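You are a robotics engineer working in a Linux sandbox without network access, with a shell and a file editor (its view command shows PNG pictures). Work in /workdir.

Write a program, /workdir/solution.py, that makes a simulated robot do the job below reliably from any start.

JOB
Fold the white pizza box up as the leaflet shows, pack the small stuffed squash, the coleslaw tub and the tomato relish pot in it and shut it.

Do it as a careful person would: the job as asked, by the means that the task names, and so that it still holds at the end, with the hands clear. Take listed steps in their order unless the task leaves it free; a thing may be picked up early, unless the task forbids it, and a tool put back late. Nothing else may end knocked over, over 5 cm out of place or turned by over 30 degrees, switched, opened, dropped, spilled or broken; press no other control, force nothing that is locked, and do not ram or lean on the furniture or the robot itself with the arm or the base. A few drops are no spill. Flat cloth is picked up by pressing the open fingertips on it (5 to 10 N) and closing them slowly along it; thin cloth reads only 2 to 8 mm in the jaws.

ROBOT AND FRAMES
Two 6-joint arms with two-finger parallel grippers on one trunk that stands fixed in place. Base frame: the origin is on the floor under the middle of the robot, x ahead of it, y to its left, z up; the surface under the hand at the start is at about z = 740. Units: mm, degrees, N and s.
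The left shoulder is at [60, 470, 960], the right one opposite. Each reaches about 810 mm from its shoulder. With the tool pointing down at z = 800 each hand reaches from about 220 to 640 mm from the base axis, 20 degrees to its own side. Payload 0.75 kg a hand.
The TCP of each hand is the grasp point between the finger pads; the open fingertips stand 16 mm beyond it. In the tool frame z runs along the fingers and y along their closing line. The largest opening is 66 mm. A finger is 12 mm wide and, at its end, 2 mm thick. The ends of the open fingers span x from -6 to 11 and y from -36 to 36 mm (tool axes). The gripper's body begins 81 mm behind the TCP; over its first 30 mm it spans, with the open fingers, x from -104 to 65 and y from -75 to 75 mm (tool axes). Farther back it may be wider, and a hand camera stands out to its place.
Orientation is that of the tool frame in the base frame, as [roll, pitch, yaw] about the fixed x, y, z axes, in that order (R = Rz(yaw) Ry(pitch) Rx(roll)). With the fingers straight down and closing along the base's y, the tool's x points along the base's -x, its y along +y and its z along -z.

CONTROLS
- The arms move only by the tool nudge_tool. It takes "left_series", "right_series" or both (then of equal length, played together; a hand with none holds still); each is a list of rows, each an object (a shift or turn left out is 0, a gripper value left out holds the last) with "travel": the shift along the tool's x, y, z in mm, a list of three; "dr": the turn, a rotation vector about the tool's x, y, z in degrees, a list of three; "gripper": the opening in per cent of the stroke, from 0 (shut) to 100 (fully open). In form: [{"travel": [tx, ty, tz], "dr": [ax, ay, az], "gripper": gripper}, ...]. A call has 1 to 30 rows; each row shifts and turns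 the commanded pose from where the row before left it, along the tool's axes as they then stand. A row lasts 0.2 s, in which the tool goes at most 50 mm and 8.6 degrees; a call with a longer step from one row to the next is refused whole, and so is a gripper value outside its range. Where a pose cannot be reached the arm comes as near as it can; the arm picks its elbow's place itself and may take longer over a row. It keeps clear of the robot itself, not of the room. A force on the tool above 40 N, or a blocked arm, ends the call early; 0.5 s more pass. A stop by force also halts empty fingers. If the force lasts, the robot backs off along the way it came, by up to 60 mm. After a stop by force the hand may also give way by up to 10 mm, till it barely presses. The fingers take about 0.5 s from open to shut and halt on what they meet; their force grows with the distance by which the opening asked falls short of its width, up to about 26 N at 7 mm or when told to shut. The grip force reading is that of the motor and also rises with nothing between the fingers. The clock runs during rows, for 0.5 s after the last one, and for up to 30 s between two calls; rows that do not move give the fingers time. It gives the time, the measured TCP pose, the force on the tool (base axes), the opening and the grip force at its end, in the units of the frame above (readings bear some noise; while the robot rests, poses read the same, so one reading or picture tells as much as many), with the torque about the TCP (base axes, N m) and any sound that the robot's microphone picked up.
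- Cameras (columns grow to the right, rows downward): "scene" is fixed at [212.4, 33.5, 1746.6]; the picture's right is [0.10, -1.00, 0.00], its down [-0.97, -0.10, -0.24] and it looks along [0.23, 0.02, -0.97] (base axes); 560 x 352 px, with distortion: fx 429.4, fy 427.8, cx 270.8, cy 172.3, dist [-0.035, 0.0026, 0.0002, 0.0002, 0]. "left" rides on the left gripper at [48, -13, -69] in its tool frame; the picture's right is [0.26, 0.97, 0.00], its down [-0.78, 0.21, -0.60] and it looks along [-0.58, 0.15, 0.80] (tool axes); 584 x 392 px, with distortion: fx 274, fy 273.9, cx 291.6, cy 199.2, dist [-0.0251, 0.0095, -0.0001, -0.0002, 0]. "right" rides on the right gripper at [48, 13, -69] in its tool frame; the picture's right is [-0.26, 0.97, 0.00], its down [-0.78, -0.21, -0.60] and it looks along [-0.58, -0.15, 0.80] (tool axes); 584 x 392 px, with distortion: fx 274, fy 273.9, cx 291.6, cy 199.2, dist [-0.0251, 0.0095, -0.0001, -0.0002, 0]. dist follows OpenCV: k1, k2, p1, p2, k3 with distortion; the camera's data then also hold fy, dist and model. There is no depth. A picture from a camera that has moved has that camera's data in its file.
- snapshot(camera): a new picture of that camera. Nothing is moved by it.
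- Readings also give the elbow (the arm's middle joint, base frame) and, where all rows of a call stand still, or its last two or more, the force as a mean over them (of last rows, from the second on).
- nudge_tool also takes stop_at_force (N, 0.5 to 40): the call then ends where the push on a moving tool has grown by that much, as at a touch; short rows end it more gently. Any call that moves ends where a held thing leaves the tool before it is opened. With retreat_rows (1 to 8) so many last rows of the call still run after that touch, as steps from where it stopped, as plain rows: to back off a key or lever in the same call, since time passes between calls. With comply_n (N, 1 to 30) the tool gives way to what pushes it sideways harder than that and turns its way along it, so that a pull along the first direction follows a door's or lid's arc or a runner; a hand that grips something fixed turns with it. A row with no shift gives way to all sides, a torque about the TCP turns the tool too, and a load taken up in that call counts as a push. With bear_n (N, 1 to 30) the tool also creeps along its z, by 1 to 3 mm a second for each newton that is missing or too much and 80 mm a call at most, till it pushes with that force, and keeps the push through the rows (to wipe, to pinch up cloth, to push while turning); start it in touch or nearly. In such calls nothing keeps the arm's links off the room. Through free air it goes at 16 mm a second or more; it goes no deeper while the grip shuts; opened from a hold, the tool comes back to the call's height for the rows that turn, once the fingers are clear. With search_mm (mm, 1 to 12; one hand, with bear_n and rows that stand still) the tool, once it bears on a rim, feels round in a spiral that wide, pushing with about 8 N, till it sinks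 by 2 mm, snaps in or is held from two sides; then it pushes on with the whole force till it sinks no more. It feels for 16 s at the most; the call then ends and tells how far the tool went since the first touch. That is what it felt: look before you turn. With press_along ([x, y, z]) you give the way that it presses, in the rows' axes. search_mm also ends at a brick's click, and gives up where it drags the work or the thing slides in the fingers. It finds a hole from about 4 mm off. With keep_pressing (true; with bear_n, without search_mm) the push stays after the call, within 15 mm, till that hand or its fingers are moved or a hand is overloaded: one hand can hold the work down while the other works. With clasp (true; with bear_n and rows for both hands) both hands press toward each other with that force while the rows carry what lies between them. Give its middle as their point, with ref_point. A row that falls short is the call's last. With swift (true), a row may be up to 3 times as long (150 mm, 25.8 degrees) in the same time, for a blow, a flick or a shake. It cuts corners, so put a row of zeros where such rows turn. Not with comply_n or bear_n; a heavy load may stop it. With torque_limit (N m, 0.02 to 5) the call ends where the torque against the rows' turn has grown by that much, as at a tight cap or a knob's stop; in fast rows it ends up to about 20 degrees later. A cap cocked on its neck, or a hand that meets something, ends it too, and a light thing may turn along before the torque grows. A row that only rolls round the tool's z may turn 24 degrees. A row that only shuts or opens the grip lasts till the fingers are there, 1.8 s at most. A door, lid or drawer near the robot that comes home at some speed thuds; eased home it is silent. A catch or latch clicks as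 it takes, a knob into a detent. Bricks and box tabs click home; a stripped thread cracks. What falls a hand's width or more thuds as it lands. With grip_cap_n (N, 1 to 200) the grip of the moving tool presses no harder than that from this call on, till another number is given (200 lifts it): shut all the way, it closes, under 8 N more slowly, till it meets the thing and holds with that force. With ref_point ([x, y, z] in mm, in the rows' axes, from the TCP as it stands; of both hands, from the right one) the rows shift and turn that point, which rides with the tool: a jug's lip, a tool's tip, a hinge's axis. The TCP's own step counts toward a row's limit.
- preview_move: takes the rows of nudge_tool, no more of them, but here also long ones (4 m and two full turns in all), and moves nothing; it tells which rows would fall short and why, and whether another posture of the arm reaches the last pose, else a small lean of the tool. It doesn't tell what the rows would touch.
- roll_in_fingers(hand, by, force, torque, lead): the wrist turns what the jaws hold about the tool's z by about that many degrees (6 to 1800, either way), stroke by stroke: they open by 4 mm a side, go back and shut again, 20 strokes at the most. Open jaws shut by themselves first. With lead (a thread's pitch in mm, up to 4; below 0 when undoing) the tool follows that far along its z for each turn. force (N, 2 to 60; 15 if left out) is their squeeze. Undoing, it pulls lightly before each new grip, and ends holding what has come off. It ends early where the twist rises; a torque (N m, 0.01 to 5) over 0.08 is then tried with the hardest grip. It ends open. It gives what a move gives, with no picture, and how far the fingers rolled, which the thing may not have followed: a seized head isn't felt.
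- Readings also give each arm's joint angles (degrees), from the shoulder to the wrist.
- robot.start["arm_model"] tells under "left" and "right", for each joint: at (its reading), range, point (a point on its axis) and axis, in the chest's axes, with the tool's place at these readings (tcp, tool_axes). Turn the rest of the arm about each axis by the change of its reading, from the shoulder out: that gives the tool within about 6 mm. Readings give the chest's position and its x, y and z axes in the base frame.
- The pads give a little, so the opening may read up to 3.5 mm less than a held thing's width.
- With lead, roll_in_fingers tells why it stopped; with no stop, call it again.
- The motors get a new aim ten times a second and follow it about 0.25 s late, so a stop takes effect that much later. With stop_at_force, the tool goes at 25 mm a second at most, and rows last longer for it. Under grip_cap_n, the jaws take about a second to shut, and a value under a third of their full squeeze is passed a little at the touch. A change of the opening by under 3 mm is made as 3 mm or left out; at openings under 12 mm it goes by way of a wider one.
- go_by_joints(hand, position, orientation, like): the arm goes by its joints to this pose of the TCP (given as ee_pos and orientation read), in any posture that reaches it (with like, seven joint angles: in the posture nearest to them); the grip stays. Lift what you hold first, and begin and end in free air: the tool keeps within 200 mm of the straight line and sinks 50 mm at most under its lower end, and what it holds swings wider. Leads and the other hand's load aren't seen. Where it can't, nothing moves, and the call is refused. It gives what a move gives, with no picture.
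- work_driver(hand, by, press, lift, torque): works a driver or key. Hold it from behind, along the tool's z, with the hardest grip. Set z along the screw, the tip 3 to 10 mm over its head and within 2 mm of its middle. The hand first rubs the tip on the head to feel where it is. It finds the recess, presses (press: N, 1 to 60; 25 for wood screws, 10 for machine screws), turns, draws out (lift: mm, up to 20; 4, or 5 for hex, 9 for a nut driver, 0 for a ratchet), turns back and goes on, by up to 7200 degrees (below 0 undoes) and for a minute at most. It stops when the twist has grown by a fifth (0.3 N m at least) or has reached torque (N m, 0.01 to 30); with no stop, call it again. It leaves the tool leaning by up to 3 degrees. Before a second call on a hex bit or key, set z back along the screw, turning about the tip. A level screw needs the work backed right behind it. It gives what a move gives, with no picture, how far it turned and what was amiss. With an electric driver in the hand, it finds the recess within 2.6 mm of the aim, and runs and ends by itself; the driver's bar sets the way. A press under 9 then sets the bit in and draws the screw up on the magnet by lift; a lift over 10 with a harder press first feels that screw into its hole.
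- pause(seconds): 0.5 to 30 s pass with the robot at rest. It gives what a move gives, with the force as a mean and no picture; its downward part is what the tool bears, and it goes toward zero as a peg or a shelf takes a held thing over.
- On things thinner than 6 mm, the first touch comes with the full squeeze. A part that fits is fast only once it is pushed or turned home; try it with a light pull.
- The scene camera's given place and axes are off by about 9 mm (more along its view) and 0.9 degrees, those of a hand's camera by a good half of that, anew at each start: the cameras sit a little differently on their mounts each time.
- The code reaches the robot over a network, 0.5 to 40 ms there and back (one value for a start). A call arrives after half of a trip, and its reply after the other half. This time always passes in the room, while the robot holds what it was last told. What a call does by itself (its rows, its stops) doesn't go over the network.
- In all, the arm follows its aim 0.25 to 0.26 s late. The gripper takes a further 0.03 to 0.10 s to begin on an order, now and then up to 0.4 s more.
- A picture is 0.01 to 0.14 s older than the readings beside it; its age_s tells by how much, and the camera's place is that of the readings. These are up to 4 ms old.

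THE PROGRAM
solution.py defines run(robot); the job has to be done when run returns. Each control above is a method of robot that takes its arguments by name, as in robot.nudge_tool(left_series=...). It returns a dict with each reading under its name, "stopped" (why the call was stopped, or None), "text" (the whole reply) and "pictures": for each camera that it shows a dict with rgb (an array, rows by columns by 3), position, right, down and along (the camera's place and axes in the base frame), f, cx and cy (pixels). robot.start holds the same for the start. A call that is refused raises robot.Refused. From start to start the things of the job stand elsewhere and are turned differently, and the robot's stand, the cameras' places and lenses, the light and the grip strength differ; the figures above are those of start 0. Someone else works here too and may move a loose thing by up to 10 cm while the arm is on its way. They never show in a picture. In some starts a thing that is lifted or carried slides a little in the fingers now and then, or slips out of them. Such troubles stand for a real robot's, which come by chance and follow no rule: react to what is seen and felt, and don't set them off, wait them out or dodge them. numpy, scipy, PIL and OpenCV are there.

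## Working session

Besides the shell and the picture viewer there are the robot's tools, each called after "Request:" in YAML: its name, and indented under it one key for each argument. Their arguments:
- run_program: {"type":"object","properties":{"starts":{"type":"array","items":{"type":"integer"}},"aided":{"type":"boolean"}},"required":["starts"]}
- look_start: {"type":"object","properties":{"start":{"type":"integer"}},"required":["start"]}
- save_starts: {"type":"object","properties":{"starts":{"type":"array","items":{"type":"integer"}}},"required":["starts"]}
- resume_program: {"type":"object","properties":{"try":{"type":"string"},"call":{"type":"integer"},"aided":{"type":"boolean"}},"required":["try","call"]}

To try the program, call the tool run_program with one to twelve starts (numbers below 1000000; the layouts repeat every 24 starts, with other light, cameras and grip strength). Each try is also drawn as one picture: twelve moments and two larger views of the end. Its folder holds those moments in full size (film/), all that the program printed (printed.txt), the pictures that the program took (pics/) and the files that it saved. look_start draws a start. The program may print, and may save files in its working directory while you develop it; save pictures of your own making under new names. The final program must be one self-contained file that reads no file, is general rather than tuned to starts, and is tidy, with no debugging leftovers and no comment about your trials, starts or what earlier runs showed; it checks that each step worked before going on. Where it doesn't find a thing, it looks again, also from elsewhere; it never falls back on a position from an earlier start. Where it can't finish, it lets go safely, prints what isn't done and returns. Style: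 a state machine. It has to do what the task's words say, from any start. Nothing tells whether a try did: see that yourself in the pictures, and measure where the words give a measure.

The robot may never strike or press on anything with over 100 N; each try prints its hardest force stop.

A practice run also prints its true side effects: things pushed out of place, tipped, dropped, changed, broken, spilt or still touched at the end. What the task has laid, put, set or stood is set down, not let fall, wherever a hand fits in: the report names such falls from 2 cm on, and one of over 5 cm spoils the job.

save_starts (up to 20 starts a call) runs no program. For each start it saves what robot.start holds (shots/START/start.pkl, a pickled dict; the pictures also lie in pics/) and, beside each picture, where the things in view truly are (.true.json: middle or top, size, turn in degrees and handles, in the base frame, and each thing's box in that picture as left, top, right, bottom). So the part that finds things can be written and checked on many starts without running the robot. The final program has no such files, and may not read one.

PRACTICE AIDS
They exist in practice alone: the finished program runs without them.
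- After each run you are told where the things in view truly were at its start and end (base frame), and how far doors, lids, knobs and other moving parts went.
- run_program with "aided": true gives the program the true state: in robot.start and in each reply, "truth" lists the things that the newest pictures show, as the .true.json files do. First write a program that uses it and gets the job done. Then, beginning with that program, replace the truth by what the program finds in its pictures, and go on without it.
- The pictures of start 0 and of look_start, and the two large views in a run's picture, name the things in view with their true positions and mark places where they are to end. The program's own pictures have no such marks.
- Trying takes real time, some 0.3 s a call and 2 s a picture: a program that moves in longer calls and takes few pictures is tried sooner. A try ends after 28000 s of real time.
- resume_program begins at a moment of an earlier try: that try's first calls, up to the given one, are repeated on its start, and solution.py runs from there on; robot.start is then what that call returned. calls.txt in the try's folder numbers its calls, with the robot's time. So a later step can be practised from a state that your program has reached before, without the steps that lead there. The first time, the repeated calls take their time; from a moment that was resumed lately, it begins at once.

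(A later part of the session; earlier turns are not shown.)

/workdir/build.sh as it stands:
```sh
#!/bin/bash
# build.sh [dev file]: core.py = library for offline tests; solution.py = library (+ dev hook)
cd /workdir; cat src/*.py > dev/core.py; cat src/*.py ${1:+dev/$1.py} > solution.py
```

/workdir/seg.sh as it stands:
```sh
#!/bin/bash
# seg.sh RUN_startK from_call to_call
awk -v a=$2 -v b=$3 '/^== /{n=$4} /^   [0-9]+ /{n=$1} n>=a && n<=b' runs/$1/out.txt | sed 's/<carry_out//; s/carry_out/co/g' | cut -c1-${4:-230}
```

```bash
cd /workdir; for a in "8 309 337" "9 318 346" "27 309 337"; do set -- $a; echo START $1; ./seg.sh 093_start$1 $2 $3 200 | grep -v "travel\|home_in:411"; done
```

```text
START 8
== lock_front call 309 t 498 cpu 33 angles ns=78 fs=81 nfe=71 ffe=80 nbe=67 fbe=67 fw=51 wt=60
 STEP Lock {'x': -10, 'finger': 1} margin 55 at [381.1 -216.4] 8 cpu 0.0
  LOOK 72 right 58 0.85 blur 1.9 moved [1.7 1.1] 0.2 err [0.8 1.8] -0.0 rise -1.3 [-0.0 -0.2] ns 80(80)~1.3 nfe 71(70)~5.0 iw -2(-1)~2.4 0.5s
   312 home_in:408<push_up r e [3.2 -1.0 2.4] tip [-6.2 120.9 74.8] F [0.4 1.5 1.6] op 66.0/0 box 382,-217 8
   313 home_in:412<push_up r e [-1.9 -0.9 -3.2] tip [-11.1 121.0 69.4] F [5.9 6.3 -1.2] op 66.0/0 box 382,-217 8
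   314 home_in:412<push_up r e [-1.5 -0.3 -2.6] tip [-10.7 121.5 70.0] F [0.3 -0.0 -3.5] op 66.0/0 box 382,-217 8
   315 push_up:1730 r e [-0.6 -0.6 -0.7] tip [-10.5 66.6 57.4] F [3.3 5.2 2.3] op 66.0/0 ns=82 fs=82 ffe=104 fw=76 wt=89 iw=2 box 386,-240 8
   316 push_up:1732 r e [1.2 -5.1 -2.5] tip [-10.3 52.4 50.3] F [4.3 4.6 1.7] op 66.0/0 ns=89 fs=89 ffe=110 fw=88 wt=90 box 389,-251 8
   317 push_up:1733 r e [0.6 -9.0 -5.1] tip [-10.9 49.4 47.3] F [0.5 1.0 3.0] op 66.0/0 ffe=89 fw=86 wt=95 iw=4 box 389,-254 8
   318 free_ears:1746 r e [-1.0 -7.2 -4.9] tip [-11.0 48.9 44.6] F [2.6 2.7 -1.1] op 44.7/3 iw=8 box 390,-270 8
   319 free_ears:1752 r e [0.1 -0.7 0.1] tip [-11.5 47.3 44.8] F [2.7 0.8 0.8] op 48.8/0 iw=7 box 392,-269 8
   320 free_ears:1753 r e [-0.3 -1.0 0.1] tip [-11.2 47.2 44.6] F [-2.7 -1.5 4.3] op 39.6/0 fw=85 box 391,-269 8
   321 free_ears:1755 r e [-0.4 -1.9 -0.3] tip [-10.6 84.0 49.9] F [-3.4 5.8 14.1] op 40.3/2 fw=87 wt=97 iw=1 box 391,-271 8
   322 free_ears:1758 r e [1.1 -5.8 0.2] tip [-10.3 82.0 50.2] F [-2.8 2.7 13.8] op 33.2/0 fw=89 box 393,-277 8
   323 free_ears:1761 r e [1.2 -4.6 -0.5] tip [-10.4 84.1 49.4] F [2.5 2.0 2.4] op 33.4/1 fw=87 iw=4 box 393,-278 8
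   324 roll_over:1772 r e [1.1 -6.3 -2.0] tip [-11.0 45.3 39.0] F [-3.2 -1.5 4.5] op 46.4/3 iw=10 box 393,-279 8
   325 roll_over:1779 r e [0.3 4.2 -0.3] tip [-10.9 52.4 35.9] F [3.5 4.3 7.6] op 38.9/7 iw=17 box 393,-282 8
   326 roll_over:1779 r e [0.1 4.1 1.5] tip [-10.9 56.4 33.3] F [0.7 3.3 9.2] op 34.5/4 iw=25 box 393,-283 8
   327 roll_over:1779 r e [0.4 4.2 3.0] tip [-10.3 61.0 30.8] F [-0.9 2.5 9.3] op 30.1/9 iw=34 box 393,-284 8
  STOP stopped in row 2 (right hand): the held thing left the tool; the commanded pose is now the measured one
   328 roll_over:1779 r e [0.0 0.0 0.0] tip [-9.7 66.6 27.4] F [-0.6 -1.2 1.9] op 24.9/2 fw=89 iw=48 box 393,-287 8
  STOP stopped in row 2 (right hand): the held thing left the tool; the commanded pose is now the measured one
   329 roll_over:1779 r e [0.0 0.0 0.0] tip [-9.9 69.0 24.5] F [-1.8 -1.2 2.5] op 22.9/2 iw=55 box 393,-287 8
   330 roll_over:1779 r e [-0.2 0.7 1.6] tip [-10.5 71.8 22.0] F [1.0 2.0 13.1] op 19.1/33 iw=63 box 393,-287 8
   331 seat:1792 r e [0.7 -2.8 4.0] tip [-9.7 90.5 24.3] F [-3.2 -3.2 3.8] op 19.1/33 box 393,-286 8
   332 seat:1792 r e [2.9 0.6 6.0] tip [-10.2 90.5 26.1] F [1.0 1.3 7.6] op 16.3/33 wt=85 iw=79 box 394,-284 7
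   heard: click, click
   333 seat:1792 r e [2.7 1.7 4.3] tip [-10.1 89.9 24.1] F [3.4 1.7 3.0] op 8.8/24 fw=90 wt=83 iw=98 box 394,-286 7
   334 seat:1795 r e [2.9 1.5 10.8] tip [-9.9 89.9 23.7] F [-8.1 -6.1 22.4] op 8.8/23 box 394,-286 7
   335 seat:1797 r e [-0.5 0.6 -1.7] tip [-13.7 94.7 22.0] F [3.0 2.3 -2.6] op 30.4/0 iw=96 box 394,-286 7
   336 withdraw:1336 r e [2.3 0.7 -1.4] tip [-10.8 96.4 108.6] F [3.4 2.8 -1.7] op 66.0/0 box 394,-286 7
  LOOK 73 right 54 0.84 blur 1.2 moved [-0.2 -1.2] -1.1 err [-1.7 2.0] -0.1 rise 1.7 [0.1 0.4] nfe 89(70)~2.0 0.1s
== square_ears call 337 t 546 cpu 34 angles ns=90 fs=90 nfe=89 ffe=89 nbe=68 fbe=67 fw=90 wt=83 iw=96
 STEP SecondOrbit {'corner': (-1, -1), 'finger': -1} margin 50 at [392.0 -284.2] 7 cpu 0.0
START 9
== lock_front call 318 t 494 cpu 29 angles ns=78 fs=78 nfe=71 ffe=78 nbe=67 fbe=65 fw=49 wt=64
 STEP Lock {'x': -10, 'finger': 1} margin 45 at [416.4 -263.7] -5 cpu 0.0
  LOOK 72 right 55 0.83 blur 1.8 moved [1.5 1.4] 0.3 err [-0.1 1.5] -0.1 rise -0.9 [-0.2 -0.1] ns 78(79)~1.3 nfe 71(78)~5.0 iw 0(-1)~2.6 0.6s
   321 home_in:408<push_up r e [1.8 3.3 4.2] tip [-8.3 123.5 74.8] F [-0.1 1.0 1.0] op 65.6/0 box 418,-264 -5
   322 home_in:412<push_up r e [-0.1 -0.6 -3.9] tip [-9.8 119.6 67.0] F [4.1 5.2 -1.4] op 65.6/0 box 418,-264 -5
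   323 push_up:1730 r e [-1.9 -1.2 -2.5] tip [-11.9 66.1 55.5] F [2.7 5.6 1.8] op 65.6/0 ns=83 fs=83 nfe=112 ffe=112 fw=77 wt=92 iw=2 box 416,-289 -5
   324 push_up:1732 r e [-1.4 -3.0 -4.4] tip [-12.3 51.3 48.4] F [2.7 5.4 3.9] op 65.3/0 ns=90 fs=92 nfe=90 ffe=121 fw=88 wt=93 box 416,-297 -5
   325 push_up:1733 r e [-1.6 -1.4 -4.0] tip [-12.3 51.1 47.9] F [3.7 7.4 12.6] op 65.1/0 box 416,-297 -5
   326 free_ears:1746 r e [-0.6 -8.4 -2.4] tip [-12.4 50.1 47.4] F [2.5 5.5 6.8] op 41.3/5 iw=4 box 415,-312 -5
   327 free_ears:1752 r e [-1.4 -2.8 0.0] tip [-12.9 49.4 47.5] F [-0.8 -1.2 13.2] op 45.1/0 box 415,-314 -5
   328 free_ears:1753 r e [-0.9 -3.7 -0.6] tip [-12.2 52.9 46.8] F [-5.8 -4.0 18.0] op 35.6/0 ffe=89 fw=84 wt=96 iw=6 box 414,-318 -5 z743 t1
   329 free_ears:1755 r e [0.4 -4.2 0.2] tip [-11.6 84.4 49.8] F [-4.4 5.3 23.0] op 36.7/1 fw=87 wt=98 iw=0 box 415,-321 -5
   330 free_ears:1758 r e [1.2 -4.0 0.5] tip [-11.2 84.2 50.1] F [-4.2 4.4 22.0] op 32.7/0 box 415,-325 -5
   331 free_ears:1761 r e [0.8 -4.7 -0.3] tip [-11.7 83.5 49.2] F [-1.1 1.4 13.7] op 32.9/1 iw=4 box 415,-325 -5
   332 roll_over:1772 r e [-0.2 -12.0 -11.1] tip [-13.5 45.5 30.2] F [-3.5 -1.9 5.4] op 45.4/1 iw=21 box 414,-332 -5
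   333 roll_over:1779 r e [-3.2 -3.9 -8.8] tip [-13.3 50.6 28.3] F [3.2 2.0 1.3] op 39.2/6 iw=28 box 410,-348 -5
  STOP stopped in row 2 (right hand): the held thing left the tool; the commanded pose is now the measured one
   334 roll_over:1779 r e [0.0 0.0 0.0] tip [-12.9 57.2 25.3] F [0.6 0.1 2.6] op 33.2/2 fw=88 iw=37 box 410,-352 -5
   335 roll_over:1779 r e [-3.8 -5.2 -7.1] tip [-13.8 59.9 21.6] F [1.8 -0.1 6.4] op 30.0/5 iw=45 box 410,-352 -5
  STOP stopped in row 2 (right hand): the held thing left the tool; the commanded pose is now the measured one
   336 roll_over:1779 r e [0.0 0.0 0.0] tip [-14.1 66.1 18.6] F [0.7 0.5 2.6] op 23.5/2 iw=57 box 409,-353 -5
   337 roll_over:1779 r e [-3.9 -4.3 -4.4] tip [-14.0 68.9 18.4] F [-0.2 0.8 9.3] op 20.8/14 iw=62 box 410,-352 -5
   338 roll_over:1779 r e [-3.0 -5.5 -2.7] tip [-14.0 69.2 18.4] F [-1.2 -1.5 7.4] op 20.5/29 box 411,-351 -5
   339 seat:1792 r e [1.7 -0.2 -0.1] tip [-14.0 89.3 20.3] F [2.1 0.6 2.4] op 20.8/30 box 415,-347 -6
   340 seat:1792 r e [1.0 1.1 3.1] tip [-15.0 90.3 23.3] F [2.2 2.8 3.9] op 18.4/29 wt=90 iw=73 box 415,-348 -6
   341 seat:1792 r e [1.0 2.0 3.6] tip [-14.9 88.7 23.6] F [3.5 3.6 3.6] op 13.2/28 fs=90 fw=90 wt=71 iw=100 box 415,-348 -6
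   heard: click, click
   342 seat:1792 r e [0.5 0.7 1.5] tip [-14.3 89.4 21.4] F [1.2 1.8 3.5] op 8.9/29 nbe=68 wt=80 box 415,-352 -5
   343 seat:1795 r e [0.7 0.5 7.9] tip [-14.0 89.2 20.8] F [-10.9 -7.5 22.1] op 8.6/29 box 415,-352 -5
   344 seat:1797 r e [-1.7 -0.9 -1.8] tip [-16.6 92.1 19.0] F [3.6 2.4 -3.5] op 29.7/0 iw=98 box 415,-352 -5
   345 withdraw:1336 r e [-1.7 -0.2 -0.5] tip [-16.7 92.6 109.4] F [2.9 3.0 -1.2] op 65.6/0 box 415,-352 -5
  LOOK 73 right 56 0.82 blur 1.1 moved [1.9 0.5] -0.0 err [-3.0 1.0] -0.1 rise 1.6 [0.1 0.1] 0.1s
== square_ears call 346 t 546 cpu 30 angles ns=90 fs=90 nfe=89 ffe=89 nbe=68 fbe=65 fw=90 wt=83 iw=96
 STEP SecondOrbit {'corner': (-1, -1), 'finger': -1} margin 47 at [412.1 -350.8] -5 cpu 0.0
START 27
== lock_front call 309 t 478 cpu 30 angles ns=84 fs=79 nfe=70 ffe=79 nbe=70 fbe=64 fw=50 wt=62
 STEP Lock {'x': -10, 'finger': 1} margin 75 at [466.6 -197.4] 37 cpu 0.0
  LOOK 68 right 67 0.86 blur 1.8 moved [0.3 1.1] 0.3 err [0.5 0.4] 0.1 rise -0.5 [-0.1 -0.2] nfe 70(78)~5.0 iw -1(-1)~2.3 0.5s
   312 home_in:408<push_up r e [3.8 -1.0 -0.2] tip [-6.3 118.5 72.1] F [0.9 0.1 1.7] op 66.0/0 box 466,-197 37
   313 home_in:412<push_up r e [-1.2 -1.4 -2.4] tip [-11.0 118.1 69.5] F [6.4 1.5 -1.8] op 66.0/0 box 466,-197 37
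   314 push_up:1730 r e [-3.2 -3.1 -1.8] tip [-12.3 60.6 56.4] F [5.2 2.4 1.6] op 66.0/0 ns=83 fs=83 nfe=111 ffe=111 fw=78 wt=90 iw=2 box 479,-215 37
   315 push_up:1732 r e [-3.3 -5.8 -3.6] tip [-12.2 46.8 49.1] F [6.0 1.6 2.5] op 66.0/0 ns=91 fs=91 nfe=126 ffe=125 fw=90 box 485,-223 37
   316 push_up:1733 r e [-3.6 -5.4 -3.7] tip [-12.5 45.2 48.2] F [3.7 4.0 12.8] op 66.0/0 box 485,-223 37
   317 free_ears:1746 r e [-2.9 -5.9 -1.8] tip [-12.9 45.8 48.2] F [2.5 3.8 5.9] op 41.9/6 iw=3 box 494,-234 37
   318 free_ears:1752 r e [-1.7 -6.0 -0.1] tip [-12.3 43.5 48.0] F [-6.8 0.8 8.7] op 45.6/0 ffe=90 box 497,-236 37
   319 free_ears:1753 r e [-1.4 -3.2 0.0] tip [-12.1 45.2 47.9] F [3.1 1.1 11.9] op 36.3/0 nfe=119 fw=88 wt=92 box 496,-235 37
   320 free_ears:1755 r e [-3.3 -15.2 -0.6] tip [-11.6 78.8 50.1] F [-3.5 6.0 21.5] op 36.9/1 nfe=90 fw=91 wt=97 iw=-1 box 503,-249 36
   321 free_ears:1758 r e [-2.5 -13.2 -0.5] tip [-10.8 78.9 50.2] F [-5.2 6.6 21.5] op 32.9/0 box 504,-251 36
   322 free_ears:1761 r e [-2.7 -14.4 -1.3] tip [-11.3 77.6 49.3] F [-6.7 1.1 10.9] op 33.2/1 iw=2 box 504,-251 36
   323 roll_over:1772 r e [-3.2 -10.2 -7.7] tip [-12.3 40.3 33.0] F [5.5 -0.0 2.6] op 46.5/4 wt=99 iw=14 box 508,-256 36
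   324 roll_over:1779 r e [-1.6 6.8 -5.5] tip [-12.4 48.9 31.1] F [-5.0 2.9 7.2] op 37.8/3 iw=23 box 513,-259 36
   325 roll_over:1779 r e [-1.0 2.3 -7.7] tip [-12.0 53.8 24.4] F [-4.0 2.9 6.9] op 33.5/3 iw=36 box 517,-264 36
  STOP stopped in row 2 (right hand): the held thing left the tool; the commanded pose is now the measured one
   326 roll_over:1779 r e [0.0 0.0 0.0] tip [-12.3 56.6 22.8] F [-1.3 0.6 1.4] op 30.7/2 iw=42 box 519,-265 36
   327 roll_over:1779 r e [-5.1 2.3 -6.9] tip [-13.3 64.4 18.0] F [4.5 -0.2 6.0] op 23.2/5 iw=57 box 517,-267 37
   328 roll_over:1779 r e [-5.1 0.8 -4.6] tip [-13.3 65.2 17.9] F [-2.2 0.1 7.1] op 22.3/19 box 517,-267 37
   329 roll_over:1779 r e [-4.8 -1.5 -2.8] tip [-13.0 65.5 17.9] F [-5.0 0.0 4.8] op 22.0/33 iw=59 box 517,-267 37
   330 seat:1792 r e [1.0 -3.3 2.7] tip [-13.7 86.6 23.1] F [-3.0 -0.5 1.7] op 21.7/32 box 520,-262 36 z743 t1
   331 seat:1792 r e [1.3 -0.1 5.0] tip [-14.0 87.2 25.1] F [-3.6 0.4 4.2] op 18.3/32 fw=89 wt=93 iw=68 box 520,-261 36
   332 seat:1792 r e [2.4 1.5 7.8] tip [-13.8 88.1 27.9] F [-4.0 1.3 5.4] op 15.8/33 ns=89 wt=84 iw=80 box 521,-261 36
   333 seat:1792 r e [2.7 -1.2 5.3] tip [-13.4 86.9 25.0] F [-5.7 0.8 3.3] op 8.7/28 fs=89 fw=90 wt=78 iw=102 box 525,-264 37
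   heard: click, click
   334 seat:1795 r e [3.8 -1.5 11.6] tip [-12.2 86.7 24.4] F [-9.4 0.3 21.1] op 8.7/27 wt=80 iw=101 box 525,-264 37
   335 seat:1797 r e [-0.2 0.5 0.8] tip [-16.1 93.1 25.2] F [2.4 -0.2 -1.1] op 29.4/0 iw=98 box 526,-266 37
   336 withdraw:1336 r e [-0.3 0.3 -1.9] tip [-16.2 94.3 108.2] F [-0.1 0.2 -0.9] op 65.7/0 box 526,-266 37
  LOOK 69 right 53 0.77 blur 1.5 moved [5.2 -1.5] 0.4 err [-0.4 0.0] 0.5 rise 1.4 [-0.1 0.2] 0.1s
== square_ears call 337 t 528 cpu 31 angles ns=90 fs=89 nfe=89 ffe=89 nbe=70 fbe=65 fw=91 wt=83 iw=96
 STEP SecondOrbit {'corner': (-1, -1), 'finger': -1} margin 94 at [525.6 -266.2] 38 cpu 0.0
```

```bash
cd /workdir; for a in "0 383 395" "6 390 402" "16 850 876" "37 367 385" "37 412 424" "37 452 467" "37 596 626"; do set -- $a; echo START $1; ./seg.sh 093_start$1 $2 $3 200 | grep -v "travel\|home_in:41\|== \|CARRY\|seat:179[57]" | sed 's/ r e / /; s/LOOK.*rise/LOOK/'; done
```

```text
START 0
  LOOK 1.0 [-0.1 0.3] ns 85(85)~1.5 nfe 80(83)~5.0 wt 74(63)~1.8 iw 21(36)~1.9 0.4s
   386 home_in:408<push_up [1.0 1.0 0.9] tip [-12.3 106.5 61.6] F [0.1 1.0 2.9] op 65.6/0 box 335,-182 2
   387 push_up:1730 [-0.2 -3.4 -3.7] tip [-13.0 69.4 54.5] F [3.6 5.4 0.1] op 65.5/0 nfe=97 ffe=93 fw=65 wt=75 box 337,-227 3
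   388 push_up:1732 [-0.8 -5.1 -3.5] tip [-13.4 57.7 49.2] F [3.5 5.7 1.6] op 65.4/0 ns=90 fs=90 nfe=91 ffe=88 fw=69 wt=77 iw=37 box 337,-238 3
   389 push_up:1733 [-2.1 -6.4 -4.8] tip [-14.6 56.4 47.4] F [0.9 3.1 4.9] op 65.4/0 wt=71 iw=46 box 337,-240 3
   390 free_ears:1746 [-0.6 -10.0 -7.8] tip [-14.2 67.3 42.9] F [2.9 4.2 -0.3] op 50.6/5 ns=86 fs=87 nfe=84 ffe=86 fw=54 iw=36 box 339,-273 3 z743 t1
   391 free_ears:1752 [0.3 -0.4 -0.1] tip [-13.6 66.9 42.8] F [4.4 3.0 -1.3] op 54.6/0 fw=52 box 340,-273 3
   392 free_ears:1753 [-2.1 -1.5 -1.1] tip [-16.3 65.8 41.8] F [-3.3 -2.8 1.9] op 45.7/0 box 340,-273 3
   393 free_ears:1755 [1.0 -15.9 -8.1] tip [-16.0 120.3 40.3] F [-2.8 -2.1 2.5] op 45.7/0 nfe=80 ffe=80 fw=35 wt=83 iw=34 box 341,-302 1
   394 withdraw:1336<give_up [2.3 6.4 9.7] tip [-14.8 125.5 123.9] F [0.0 0.4 -2.9] op 65.8/0 fs=85 fw=40 wt=78 box 341,-302 1
  LOOK 0.1 [0.3 0.1] ns 86(85)~6.0 fs 84(85)~1.3 nfe 80(80)~6.0 ffe 80(81)~6.0 fw 45(40)~1.7 wt 95(78)~3.6 iw 11(34)~3.8 0.9s
 STEP WallStroke {'crease': 'fw', 'finger': 1, 'middle': array([15.0, 86.6, 2.8])} margin 37 at [336.3 -293.7] 1 cpu 0.0
START 6
  LOOK -0.0 [0.1 -0.3] nfe 80(82)~5.0 0.4s
   393 home_in:408<push_up [1.3 -0.2 2.8] tip [-9.4 103.7 63.8] F [1.2 0.5 0.1] op 65.9/0 box 428,-232 22
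   394 push_up:1730 [0.2 -3.5 -1.6] tip [-10.5 60.2 56.4] F [4.2 3.5 0.1] op 65.9/0 nfe=97 fw=67 wt=73 iw=34 box 442,-267 22
   395 push_up:1732 [-0.2 -9.8 -6.8] tip [-11.8 50.3 46.0] F [5.4 2.9 -2.2] op 65.9/0 nfe=84 fw=55 box 449,-283 22
   396 push_up:1733 [-4.3 -12.7 -9.0] tip [-14.1 51.7 43.2] F [2.6 1.2 0.9] op 65.9/0 fw=53 box 450,-289 23
   397 free_ears:1746 [-0.8 -6.1 -2.6] tip [-12.0 67.2 43.4] F [5.1 2.5 -0.4] op 50.7/4 wt=71 iw=36 l=0 box 464,-320 22
   398 free_ears:1752 [1.8 -2.7 0.2] tip [-8.9 64.1 43.9] F [3.8 0.6 -2.6] op 54.8/0 fw=51 iw=34 box 464,-320 22
   399 free_ears:1753 [-1.5 -0.6 -0.2] tip [-12.4 66.5 43.2] F [-2.5 -0.4 -1.1] op 45.9/0 box 464,-320 22
   400 free_ears:1755 [-4.7 -18.2 -7.1] tip [-12.3 116.8 42.6] F [-2.6 -0.0 2.1] op 45.9/0 nfe=79 fw=39 wt=80 iw=32 box 471,-345 22
   401 withdraw:1336<give_up [5.4 7.5 13.8] tip [-2.6 124.1 128.2] F [1.6 1.5 -1.8] op 65.5/0 wt=76 box 472,-346 22
  LOOK -0.1 [0.2 0.2] ns 88(84)~2.5 fs 82(83)~1.1 nfe 80(79)~6.0 ffe 80(82)~6.0 fw 43(40)~1.5 wt 93(76)~3.7 iw 10(32)~3.7 1.1s
 STEP WallStroke {'crease': 'fw', 'finger': 1, 'middle': array([-10.0, 86.6, 2.8])} margin 75 at [468.6 -340.7] 22 cpu 0.0
START 16
  LOOK 0.6 [0.3 0.2] ns 86(86)~1.5 nfe 80(83)~5.0 ffe 80(85)~5.0 fw 54(50)~1.2 wt 74(67)~1.8 iw 18(29)~2.0 0.5s
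   853 home_in:408<push_up [1.1 -2.6 1.3] tip [-12.0 102.4 63.8] F [0.9 0.9 1.5] op 65.6/0 box 333,-185 4
   855 push_up:1730 [0.1 -0.8 -4.0] tip [-14.7 67.4 54.3] F [1.6 5.8 1.4] op 65.6/0 fs=87 nfe=98 ffe=95 fw=67 wt=78 box 337,-226 4
   856 push_up:1732 [0.4 -3.6 -3.7] tip [-14.9 55.6 49.1] F [2.9 6.0 3.7] op 65.6/0 ns=90 fs=90 nfe=88 ffe=88 fw=70 wt=80 iw=33 box 338,-238 4
   857 push_up:1733 [-0.7 -3.8 -4.5] tip [-15.7 55.5 47.8] F [2.1 5.0 6.7] op 65.3/0 wt=76 iw=39 box 338,-240 4
   858 free_ears:1746 [0.9 -6.9 -3.3] tip [-15.4 54.1 46.9] F [2.0 3.7 2.2] op 47.6/3 fw=72 wt=73 iw=42 box 340,-256 4
   859 free_ears:1752 [0.5 -2.8 0.4] tip [-15.2 52.2 47.6] F [4.0 2.5 3.1] op 51.3/0 wt=75 iw=40 box 340,-257 4
   860 free_ears:1753 [0.5 -2.4 1.9] tip [-14.8 51.9 48.8] F [-6.4 -4.7 18.4] op 42.2/0 wt=79 iw=35 bw=-1 box 339,-256 4 z743 t1
   861 free_ears:1755 [0.4 -6.5 -0.9] tip [-14.3 93.6 51.1] F [-2.4 4.7 16.8] op 42.8/1 wt=91 iw=17 box 340,-265 4
   862 free_ears:1758 [0.9 -6.4 -1.0] tip [-13.9 93.2 51.1] F [-3.6 2.7 18.4] op 32.3/0 box 340,-269 4
   863 free_ears:1761 [1.2 -7.4 0.8] tip [-13.5 92.5 52.5] F [0.3 -0.4 12.9] op 33.0/1 wt=79 iw=36 box 340,-269 4
   864 roll_over:1772 [2.9 -3.3 -1.2] tip [-13.6 58.7 43.1] F [-3.7 -2.5 20.5] op 44.9/0 fw=76 wt=61 iw=61 box 341,-271 4
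   865 roll_over:1779 [3.0 0.4 2.5] tip [-13.2 59.0 39.0] F [-1.8 -1.8 22.4] op 37.4/2 fw=80 wt=44 iw=84 box 341,-269 4
   866 roll_over:1779 [-0.4 -4.5 -7.3] tip [-15.9 56.8 25.0] F [1.4 1.2 3.1] op 33.3/1 fw=87 wt=80 iw=61 box 340,-269 4
   867 roll_over:1779 [-1.1 -4.7 -7.1] tip [-16.3 60.7 21.3] F [0.6 0.3 2.0] op 29.6/1 fw=88 wt=90 iw=59 box 340,-270 4
   868 roll_over:1779 [-1.9 -4.6 -7.0] tip [-17.2 65.3 18.3] F [-1.2 -0.7 2.2] op 23.8/1 wt=95 iw=62 box 340,-270 4
   869 roll_over:1779 [-0.5 -4.6 -4.5] tip [-16.8 67.5 18.2] F [-2.2 -3.3 13.7] op 21.1/16 iw=64 box 341,-269 4
   870 roll_over:1779 [1.3 -5.2 -2.7] tip [-16.1 67.6 18.3] F [-2.0 -3.4 10.7] op 20.7/32 box 342,-267 4
   871 seat:1792 [6.3 0.9 -0.1] tip [-16.2 88.6 20.3] F [1.0 -0.1 3.2] op 20.7/32 wt=92 iw=68 box 346,-262 3
   872 seat:1792 [4.8 2.4 1.6] tip [-16.1 87.5 21.5] F [4.1 3.1 1.0] op 8.8/27 nfe=90 ffe=90 fw=90 wt=79 iw=101 box 346,-265 4
   heard: click, click
   875 withdraw:1336 [1.5 2.2 -3.8] tip [-19.3 95.7 106.6] F [2.8 2.8 -1.5] op 65.6/0 box 346,-265 4
  LOOK 0.0 [-0.2 0.0] 0.1s
 STEP SecondOrbit {'corner': (-1, -1), 'finger': -1} margin 41 at [342.1 -264.9] 3 cpu 0.0
START 37
   367 withdraw:1336<carry [-0.5 1.1 1.0] tip [96.3 46.2 89.0] F [-1.2 0.2 -2.7] op 65.8/0 fs=86 ffe=84 box 468,-225 39
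  LOOK -0.1 [0.1 -0.0] nfe 80(84)~5.0 ffe 80(84)~4.9 fw 55(50)~1.7 wt 66(73)~2.4 iw 4(1)~2.8 0.9s
 STEP Lock {'x': -10, 'finger': 1} margin 93 at [468.1 -225.6] 39 cpu 2.3
  LOOK 0.4 [0.3 0.1] nfe 80(84)~5.0 ffe 80(84)~4.9 wt 67(73)~1.9 1.1s
   371 home_in:408<push_up [0.8 0.4 1.1] tip [-12.5 112.5 71.0] F [1.5 -0.1 1.1] op 65.8/0 box 468,-225 39
   372 push_up:1730 [0.0 -4.4 -0.8] tip [-13.0 60.4 57.4] F [5.7 0.7 -0.2] op 65.8/0 nfe=96 ffe=96 fw=68 wt=98 box 487,-249 39
   373 push_up:1732 [-1.2 -4.9 -2.2] tip [-13.6 46.0 50.5] F [6.2 2.2 1.3] op 65.8/0 ns=90 fs=90 nfe=104 ffe=102 fw=78 iw=4 box 491,-255 39
   374 push_up:1733 [-1.7 -3.4 -2.8] tip [-13.0 45.8 49.3] F [3.7 3.0 7.1] op 65.8/0 iw=6 box 491,-255 40
   375 free_ears:1746 [-4.4 -11.1 -3.9] tip [-12.8 49.1 47.6] F [2.7 1.6 2.7] op 46.5/4 nfe=96 ffe=93 fw=80 wt=94 iw=10 box 503,-277 39
   376 free_ears:1752 [-1.5 -4.5 0.9] tip [-12.1 47.1 48.6] F [-3.1 0.7 6.4] op 50.4/0 nfe=91 ffe=89 iw=8 box 507,-277 39
   377 free_ears:1753 [-1.2 -1.7 0.6] tip [-13.0 47.2 48.1] F [5.7 0.1 5.0] op 41.3/0 box 506,-274 39
   378 free_ears:1755 [-7.0 -18.3 0.2] tip [-13.2 86.3 51.3] F [1.3 1.3 3.6] op 41.6/1 nfe=89 fw=78 wt=98 iw=0 box 512,-294 37
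   379 free_ears:1758 [-7.8 -19.2 -0.1] tip [-13.5 86.7 51.0] F [-0.3 2.2 10.3] op 32.2/0 box 515,-299 37
   380 free_ears:1761 [-4.6 -18.6 2.4] tip [-12.2 86.2 53.0] F [-6.7 -0.6 11.1] op 32.5/0 wt=93 iw=14 box 516,-297 37
   381 roll_over:1772 [0.3 -4.4 2.6] tip [-12.2 53.0 47.2] F [1.4 -0.5 11.1] op 44.2/0 wt=90 iw=18 box 522,-296 37
   382 roll_over:1779 [1.7 3.2 10.6] tip [-10.3 58.0 47.2] F [-13.9 1.3 31.9] op 39.0/9 box 522,-296 37
  STOP stopped in row 2 (right hand): the force on the tool passed its limit at 42 N (the readings are from after the
   383 roll_over:1779 [0.0 0.0 0.0] tip [-9.9 57.7 47.7] F [-1.8 0.5 5.4] op 47.3/0 box 525,-296 37
   384 withdraw:1336<give_up [-1.9 -2.6 -0.8] tip [-15.5 99.6 114.4] F [-0.9 0.3 -0.9] op 66.0/0 ns=87 fs=86 nfe=85 ffe=84 fw=51 wt=86 iw=9 box 524,-299 37
  LOOK -0.2 [-0.1 0.2] ns 88(87)~2.0 fs 85(86)~0.9 nfe 80(85)~6.0 ffe 80(84)~6.0 fw 56(51)~1.3 wt 83(86)~3.5 iw 6(9)~3.7 1.0s
 STEP WallStroke {'crease': 'fw', 'finger': 1, 'middle': array([-10.0, 86.6, 2.8])} margin 82 at [518.0 -297.8] 37 cpu 0.0
START 37
  LOOK 0.5 [0.3 0.1] nfe 80(85)~5.0 ffe 81(84)~4.6 nbe 72(68)~1.7 fw 55(50)~1.2 wt 71(78)~1.8 iw 13(8)~2.0 1.1s
   415 home_in:408<push_up [-0.6 -0.6 0.2] tip [-12.9 106.1 66.2] F [0.8 -0.8 2.3] op 66.0/0 box 470,-224 37
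   416 push_up:1730 [-0.0 -5.0 -2.5] tip [-12.4 53.8 55.8] F [4.6 0.3 -1.0] op 65.8/0 nfe=98 ffe=100 fw=71 wt=92 box 488,-248 37
   417 push_up:1732 [-0.7 -4.6 -3.7] tip [-12.6 43.8 49.0] F [4.3 0.3 -0.8] op 66.0/0 ns=90 fs=90 nfe=94 ffe=93 box 494,-257 37
   418 push_up:1733 [-5.9 -13.1 -10.7] tip [-17.3 49.6 41.4] F [-1.2 0.9 0.6] op 66.0/0 ns=87 fs=86 nfe=85 ffe=85 fw=52 wt=86 box 503,-270 38
   419 free_ears:1746 [-3.7 -6.7 -4.8] tip [-14.8 67.7 39.2] F [3.9 0.6 0.1] op 47.8/3 box 525,-298 38
   420 free_ears:1752 [1.7 -3.8 3.5] tip [-8.6 63.5 43.0] F [-4.6 0.9 0.8] op 51.7/0 box 525,-298 38
   421 free_ears:1753 [-1.3 1.5 -0.4] tip [-11.9 69.1 38.6] F [5.5 -0.5 -1.7] op 42.9/0 box 525,-298 38
   422 free_ears:1755 [-7.9 -20.3 -5.4] tip [-12.6 114.9 43.7] F [3.9 0.2 0.2] op 42.9/0 nfe=82 ffe=81 fw=41 wt=91 box 539,-321 39
   423 withdraw:1336<give_up [5.0 7.6 16.8] tip [0.8 123.1 131.6] F [0.2 0.9 -2.7] op 65.8/0 wt=86 box 539,-321 39
  LOOK 0.0 [-0.0 0.2] ns 88(86)~2.6 fs 84(85)~1.1 nfe 80(82)~6.0 ffe 80(81)~6.0 nbe 72(68)~1.9 fw 47(41)~1.5 wt 83(86)~3.7 iw 
 STEP WallStroke {'crease': 'fw', 'finger': 1, 'middle': array([-10.0, 86.6, 2.8])} margin 74 at [532.4 -319.4] 38 cpu 0.0
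START 37
  LOOK 0.1 [0.2 -0.1] nfe 80(84)~5.0 nbe 72(68)~1.8 1.0s
   455 home_in:408<push_up [1.2 2.3 0.5] tip [-10.0 115.2 70.0] F [0.6 0.7 2.2] op 65.5/0 box 476,-227 38
   458 push_up:1730 [-0.5 -3.0 0.3] tip [-12.7 62.5 58.4] F [3.8 2.1 0.4] op 65.5/0 nfe=91 ffe=97 fw=66 wt=92 iw=8 box 495,-251 38
   459 push_up:1732 [-2.4 -5.9 -2.3] tip [-13.1 46.0 50.5] F [5.1 1.2 -0.7] op 65.5/0 ns=90 fs=90 nfe=97 ffe=101 fw=76 wt=94 box 498,-258 38
   460 push_up:1733 [-3.6 -5.2 -3.1] tip [-13.4 45.4 48.9] F [0.5 0.4 2.7] op 65.5/0 iw=12 box 498,-259 38
   461 free_ears:1746 [-4.1 -10.7 -3.4] tip [-12.7 46.3 48.3] F [0.2 1.0 -0.2] op 51.2/4 nfe=90 ffe=90 wt=92 iw=16 box 511,-279 38
   462 free_ears:1752 [-0.4 -3.0 0.8] tip [-12.9 45.9 49.4] F [-6.0 0.7 4.0] op 55.1/0 wt=94 iw=12 box 516,-279 37
   463 free_ears:1753 [0.4 -0.9 0.1] tip [-12.7 44.9 48.3] F [4.7 -1.0 6.0] op 45.8/0 wt=92 iw=15 box 514,-276 37
   464 free_ears:1755 [-3.3 -12.8 -0.4] tip [-11.4 90.7 50.3] F [4.8 3.5 8.1] op 46.3/1 wt=97 iw=7 box 519,-292 36
   465 free_ears:1758 [-8.2 -17.0 -5.2] tip [-12.3 106.7 45.2] F [1.6 2.4 5.3] op 33.5/0 nfe=86 ffe=86 fw=54 wt=100 box 531,-313 37
   466 withdraw:1336<give_up [4.6 4.2 8.2] tip [-3.3 123.2 123.3] F [-0.1 -0.7 -2.8] op 66.0/0 ns=87 fs=86 nfe=85 ffe=84 fw=51 wt=86 iw=9 box 533,-313 36
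  LOOK -0.4 [0.1 0.2] ns 86(87)~6.0 fs 84(86)~1.3 nfe 80(85)~6.0 ffe 80(84)~6.0 nbe 72(68)~2.0 fw 58(51)~2.1 wt 82(86)~3.9 iw 
 STEP WallStroke {'crease': 'fw', 'finger': 1, 'middle': array([-10.0, 86.6, 2.8])} margin 79 at [525.9 -309.7] 36 cpu 0.0
START 37
   596 carry:1089<g [1.5 0.7 3.4] tip [-101.9 37.4 32.4] F [-2.1 0.5 -0.8] op 1.8/28 box 470,-218 36 z744 t1
   597 withdraw:1336<carry [-0.1 -0.1 0.8] tip [-104.2 37.2 88.8] F [-0.5 0.5 -2.0] op 66.0/0 ns=87 nfe=84 box 471,-218 36
  LOOK 0.7 [0.1 -0.2] ns 86(87)~0.7 nfe 80(84)~5.0 ffe 91(82)~1.4 nbe 72(68)~2.0 iw 6(5)~2.8 1.1s
 STEP Lock {'x': -10, 'finger': 1} margin 83 at [470.6 -217.7] 36 cpu 3.5
  LOOK 0.1 [0.2 -0.1] nfe 80(84)~5.0 ffe 91(82)~2.0 0.9s
   601 home_in:408<push_up [2.0 -2.1 2.5] tip [-11.2 113.9 72.6] F [0.9 -0.0 1.0] op 66.0/0 box 471,-218 36
   603 push_up:1730 [-1.7 -3.9 -3.0] tip [-14.2 61.3 55.2] F [5.0 2.9 1.5] op 65.8/0 fs=86 nfe=98 ffe=103 fw=70 wt=93 iw=9 box 487,-240 36
   604 push_up:1732 [-2.8 -2.2 -3.3] tip [-14.6 51.4 49.4] F [4.1 2.7 3.5] op 65.8/0 ns=90 fs=90 ffe=101 fw=76 wt=94 iw=11 box 492,-248 36
   605 push_up:1733 [-3.5 -2.9 -4.3] tip [-14.3 50.3 47.9] F [-0.6 3.3 10.5] op 65.8/0 wt=92 iw=15 box 493,-249 37
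   606 free_ears:1746 [-3.2 -9.4 -4.1] tip [-14.3 50.3 45.7] F [0.8 3.0 4.1] op 45.0/3 nfe=91 ffe=90 fw=79 wt=90 iw=19 box 503,-265 36
   607 free_ears:1752 [-1.8 -6.7 -0.0] tip [-14.2 46.3 45.8] F [-5.6 1.6 7.6] op 48.6/0 nfe=89 iw=18 box 506,-266 36
   608 free_ears:1753 [-1.7 -4.4 0.9] tip [-13.8 46.1 46.5] F [3.5 -0.7 6.8] op 39.5/0 wt=92 iw=16 box 504,-264 36
   609 free_ears:1755 [-6.2 -19.6 -0.7] tip [-13.3 85.7 50.5] F [3.9 2.1 8.7] op 39.8/1 wt=96 iw=7 box 512,-287 34
   610 free_ears:1758 [-6.9 -19.9 -0.6] tip [-13.7 85.7 50.5] F [-2.2 3.5 16.6] op 32.8/0 box 514,-291 34
   611 free_ears:1761 [-6.2 -19.4 -0.1] tip [-13.2 86.3 50.9] F [-8.0 -0.8 12.8] op 33.0/0 wt=90 iw=19 box 514,-291 34
   612 roll_over:1772 [2.1 -5.1 2.7] tip [-12.3 52.8 45.2] F [2.4 0.6 8.0] op 45.5/0 wt=88 iw=23 box 523,-290 34
   613 roll_over:1779 [2.5 1.8 2.7] tip [-12.3 55.3 39.3] F [-4.0 -0.6 13.5] op 39.0/5 fw=81 wt=75 iw=47 box 523,-289 34
   614 roll_over:1779 [-0.4 0.2 -8.1] tip [-14.3 55.6 24.2] F [-2.0 -0.3 1.6] op 33.0/0 fw=88 wt=97 iw=42 box 521,-288 34
   615 roll_over:1779 [0.9 0.8 -5.1] tip [-13.9 60.7 23.2] F [-1.0 -0.2 4.3] op 27.8/3 iw=49 box 522,-288 34
  STOP stopped in row 2 (right hand): the held thing left the tool; the commanded pose is now the measured one
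   616 roll_over:1779 [0.0 0.0 0.0] tip [-14.6 65.3 22.0] F [1.5 -0.5 3.4] op 22.6/2 iw=57 box 523,-288 34
   617 roll_over:1779 [-3.6 -0.0 -5.1] tip [-16.0 66.7 17.5] F [3.1 0.1 7.9] op 21.6/17 iw=62 box 521,-289 35
   618 roll_over:1779 [-3.5 -2.4 -3.5] tip [-15.9 66.9 17.4] F [0.3 0.8 9.3] op 21.3/29 box 521,-289 35
   619 seat:1792 [-0.3 -4.2 0.8] tip [-15.5 88.1 21.1] F [-3.7 -0.0 1.2] op 21.3/28 box 523,-287 35 z743 t1
   620 seat:1792 [1.9 -1.5 5.4] tip [-16.7 88.0 25.6] F [-5.5 1.5 5.6] op 18.2/27 wt=89 iw=73 box 525,-284 35 z743 t1
   621 seat:1792 [1.7 -0.2 5.5] tip [-15.4 88.3 25.5] F [-5.1 1.2 5.0] op 15.9/29 wt=82 iw=84 box 525,-284 36
   heard: click, click
   622 seat:1792 [1.1 -1.3 3.5] tip [-15.9 87.2 23.3] F [-4.1 0.1 2.5] op 8.6/29 fw=90 wt=84 iw=96 box 527,-287 36
   625 withdraw:1336 [-1.0 -2.7 -4.1] tip [-18.8 88.0 106.1] F [-1.2 0.2 -2.1] op 65.5/0 box 527,-286 36
  LOOK 0.7 [-0.4 0.0] 0.4s
 STEP SecondOrbit {'corner': (-1, -1), 'finger': -1} margin 92 at [526.3 -288.2] 36 cpu 0.0
```

```bash
cd /workdir; cat res.py; sed -n 80,187p src/c_card.py | grep -n "def \|front_" ; grep -n -A6 "def front_locked\|def front_stands" src/*.py; for k in 0 6 37 16 9 27; do grep "== turn_ears" runs/093_start$k/out.txt | tail -1 | cut -c1-120; done
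```

```text
# res.py RUN_startK:CALL ... [stop=state] [x=devfile]: solution.py that resumes the states saved at those calls
import sys,pickle,zlib,base64,subprocess,glob
opt=dict(a.split('=') for a in sys.argv[1:] if '=' in a); out=[]
for a in sys.argv[1:]:
    if '=' in a: continue
    r,c=a.split(':'); d='runs/'+r; S=[s for s in pickle.load(open(d+'/states.pkl','rb')) if s[0]==int(c)]
    out.append((S[-1],pickle.load(open(d+'/room.pkl','rb')))); print(d,S[-1][:2])
subprocess.run(['./build.sh','hook'])
open('solution.py','a').write('RESUME=%r\n'%base64.b64encode(zlib.compress(pickle.dumps(out)))+('D.stop=%r\n'%opt['stop'] if 'stop' in opt else '')+(open('dev/%s.py'%opt['x']).read() if 'x' in opt else ''))
3:    def local(self, point):
6:    def holds(self, point):
9:    def bent(self, panel, angle, doubt):
14:    def moved(self, shift, spin=0, pivot=None):
19:    def frames(self):
29:def front_stands(box):
33:def front_locked(box):
37:def lid_angle(box):
46:    def __init__(self):
74:    def _sides(outline):
79:    def _along(a, b):
84:    def _crease(index, a, b):
92:    def shades(self, frames, eye, rays):
src/c_card.py:108:def front_stands(box):
src/c_card.py-109-    return box.angles[FRONT] > 80
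src/c_card.py-110-
src/c_card.py-111-
src/c_card.py:112:def front_locked(box):
src/c_card.py-113-    return box.angles[[FRONT, TOP, INNER]].sum() > 255
src/c_card.py-114-
src/c_card.py-115-
src/c_card.py-116-def lid_angle(box):
src/c_card.py-117-    return box.angles[BACK] + box.angles[LID]
src/c_card.py-118-
== turn_ears call 202 t 306 cpu 21 angles ns=84 fs=81 nfe=72 ffe=68 nbe=66 fbe=70
== turn_ears call 197 t 297 cpu 21 angles ns=80 fs=82 nfe=70 ffe=69 nbe=69 fbe=66
== turn_ears call 199 t 304 cpu 20 angles ns=81 fs=86 nfe=76 ffe=69 nbe=70 fbe=68
== turn_ears call 193 t 308 cpu 21 angles ns=84 fs=83 nfe=64 ffe=69 nbe=68 fbe=68
== turn_ears call 193 t 290 cpu 19 angles ns=86 fs=87 nfe=71 ffe=70 nbe=68 fbe=67
== turn_ears call 185 t 292 cpu 19 angles ns=83 fs=85 nfe=70 ffe=70 nbe=69 fbe=65
```

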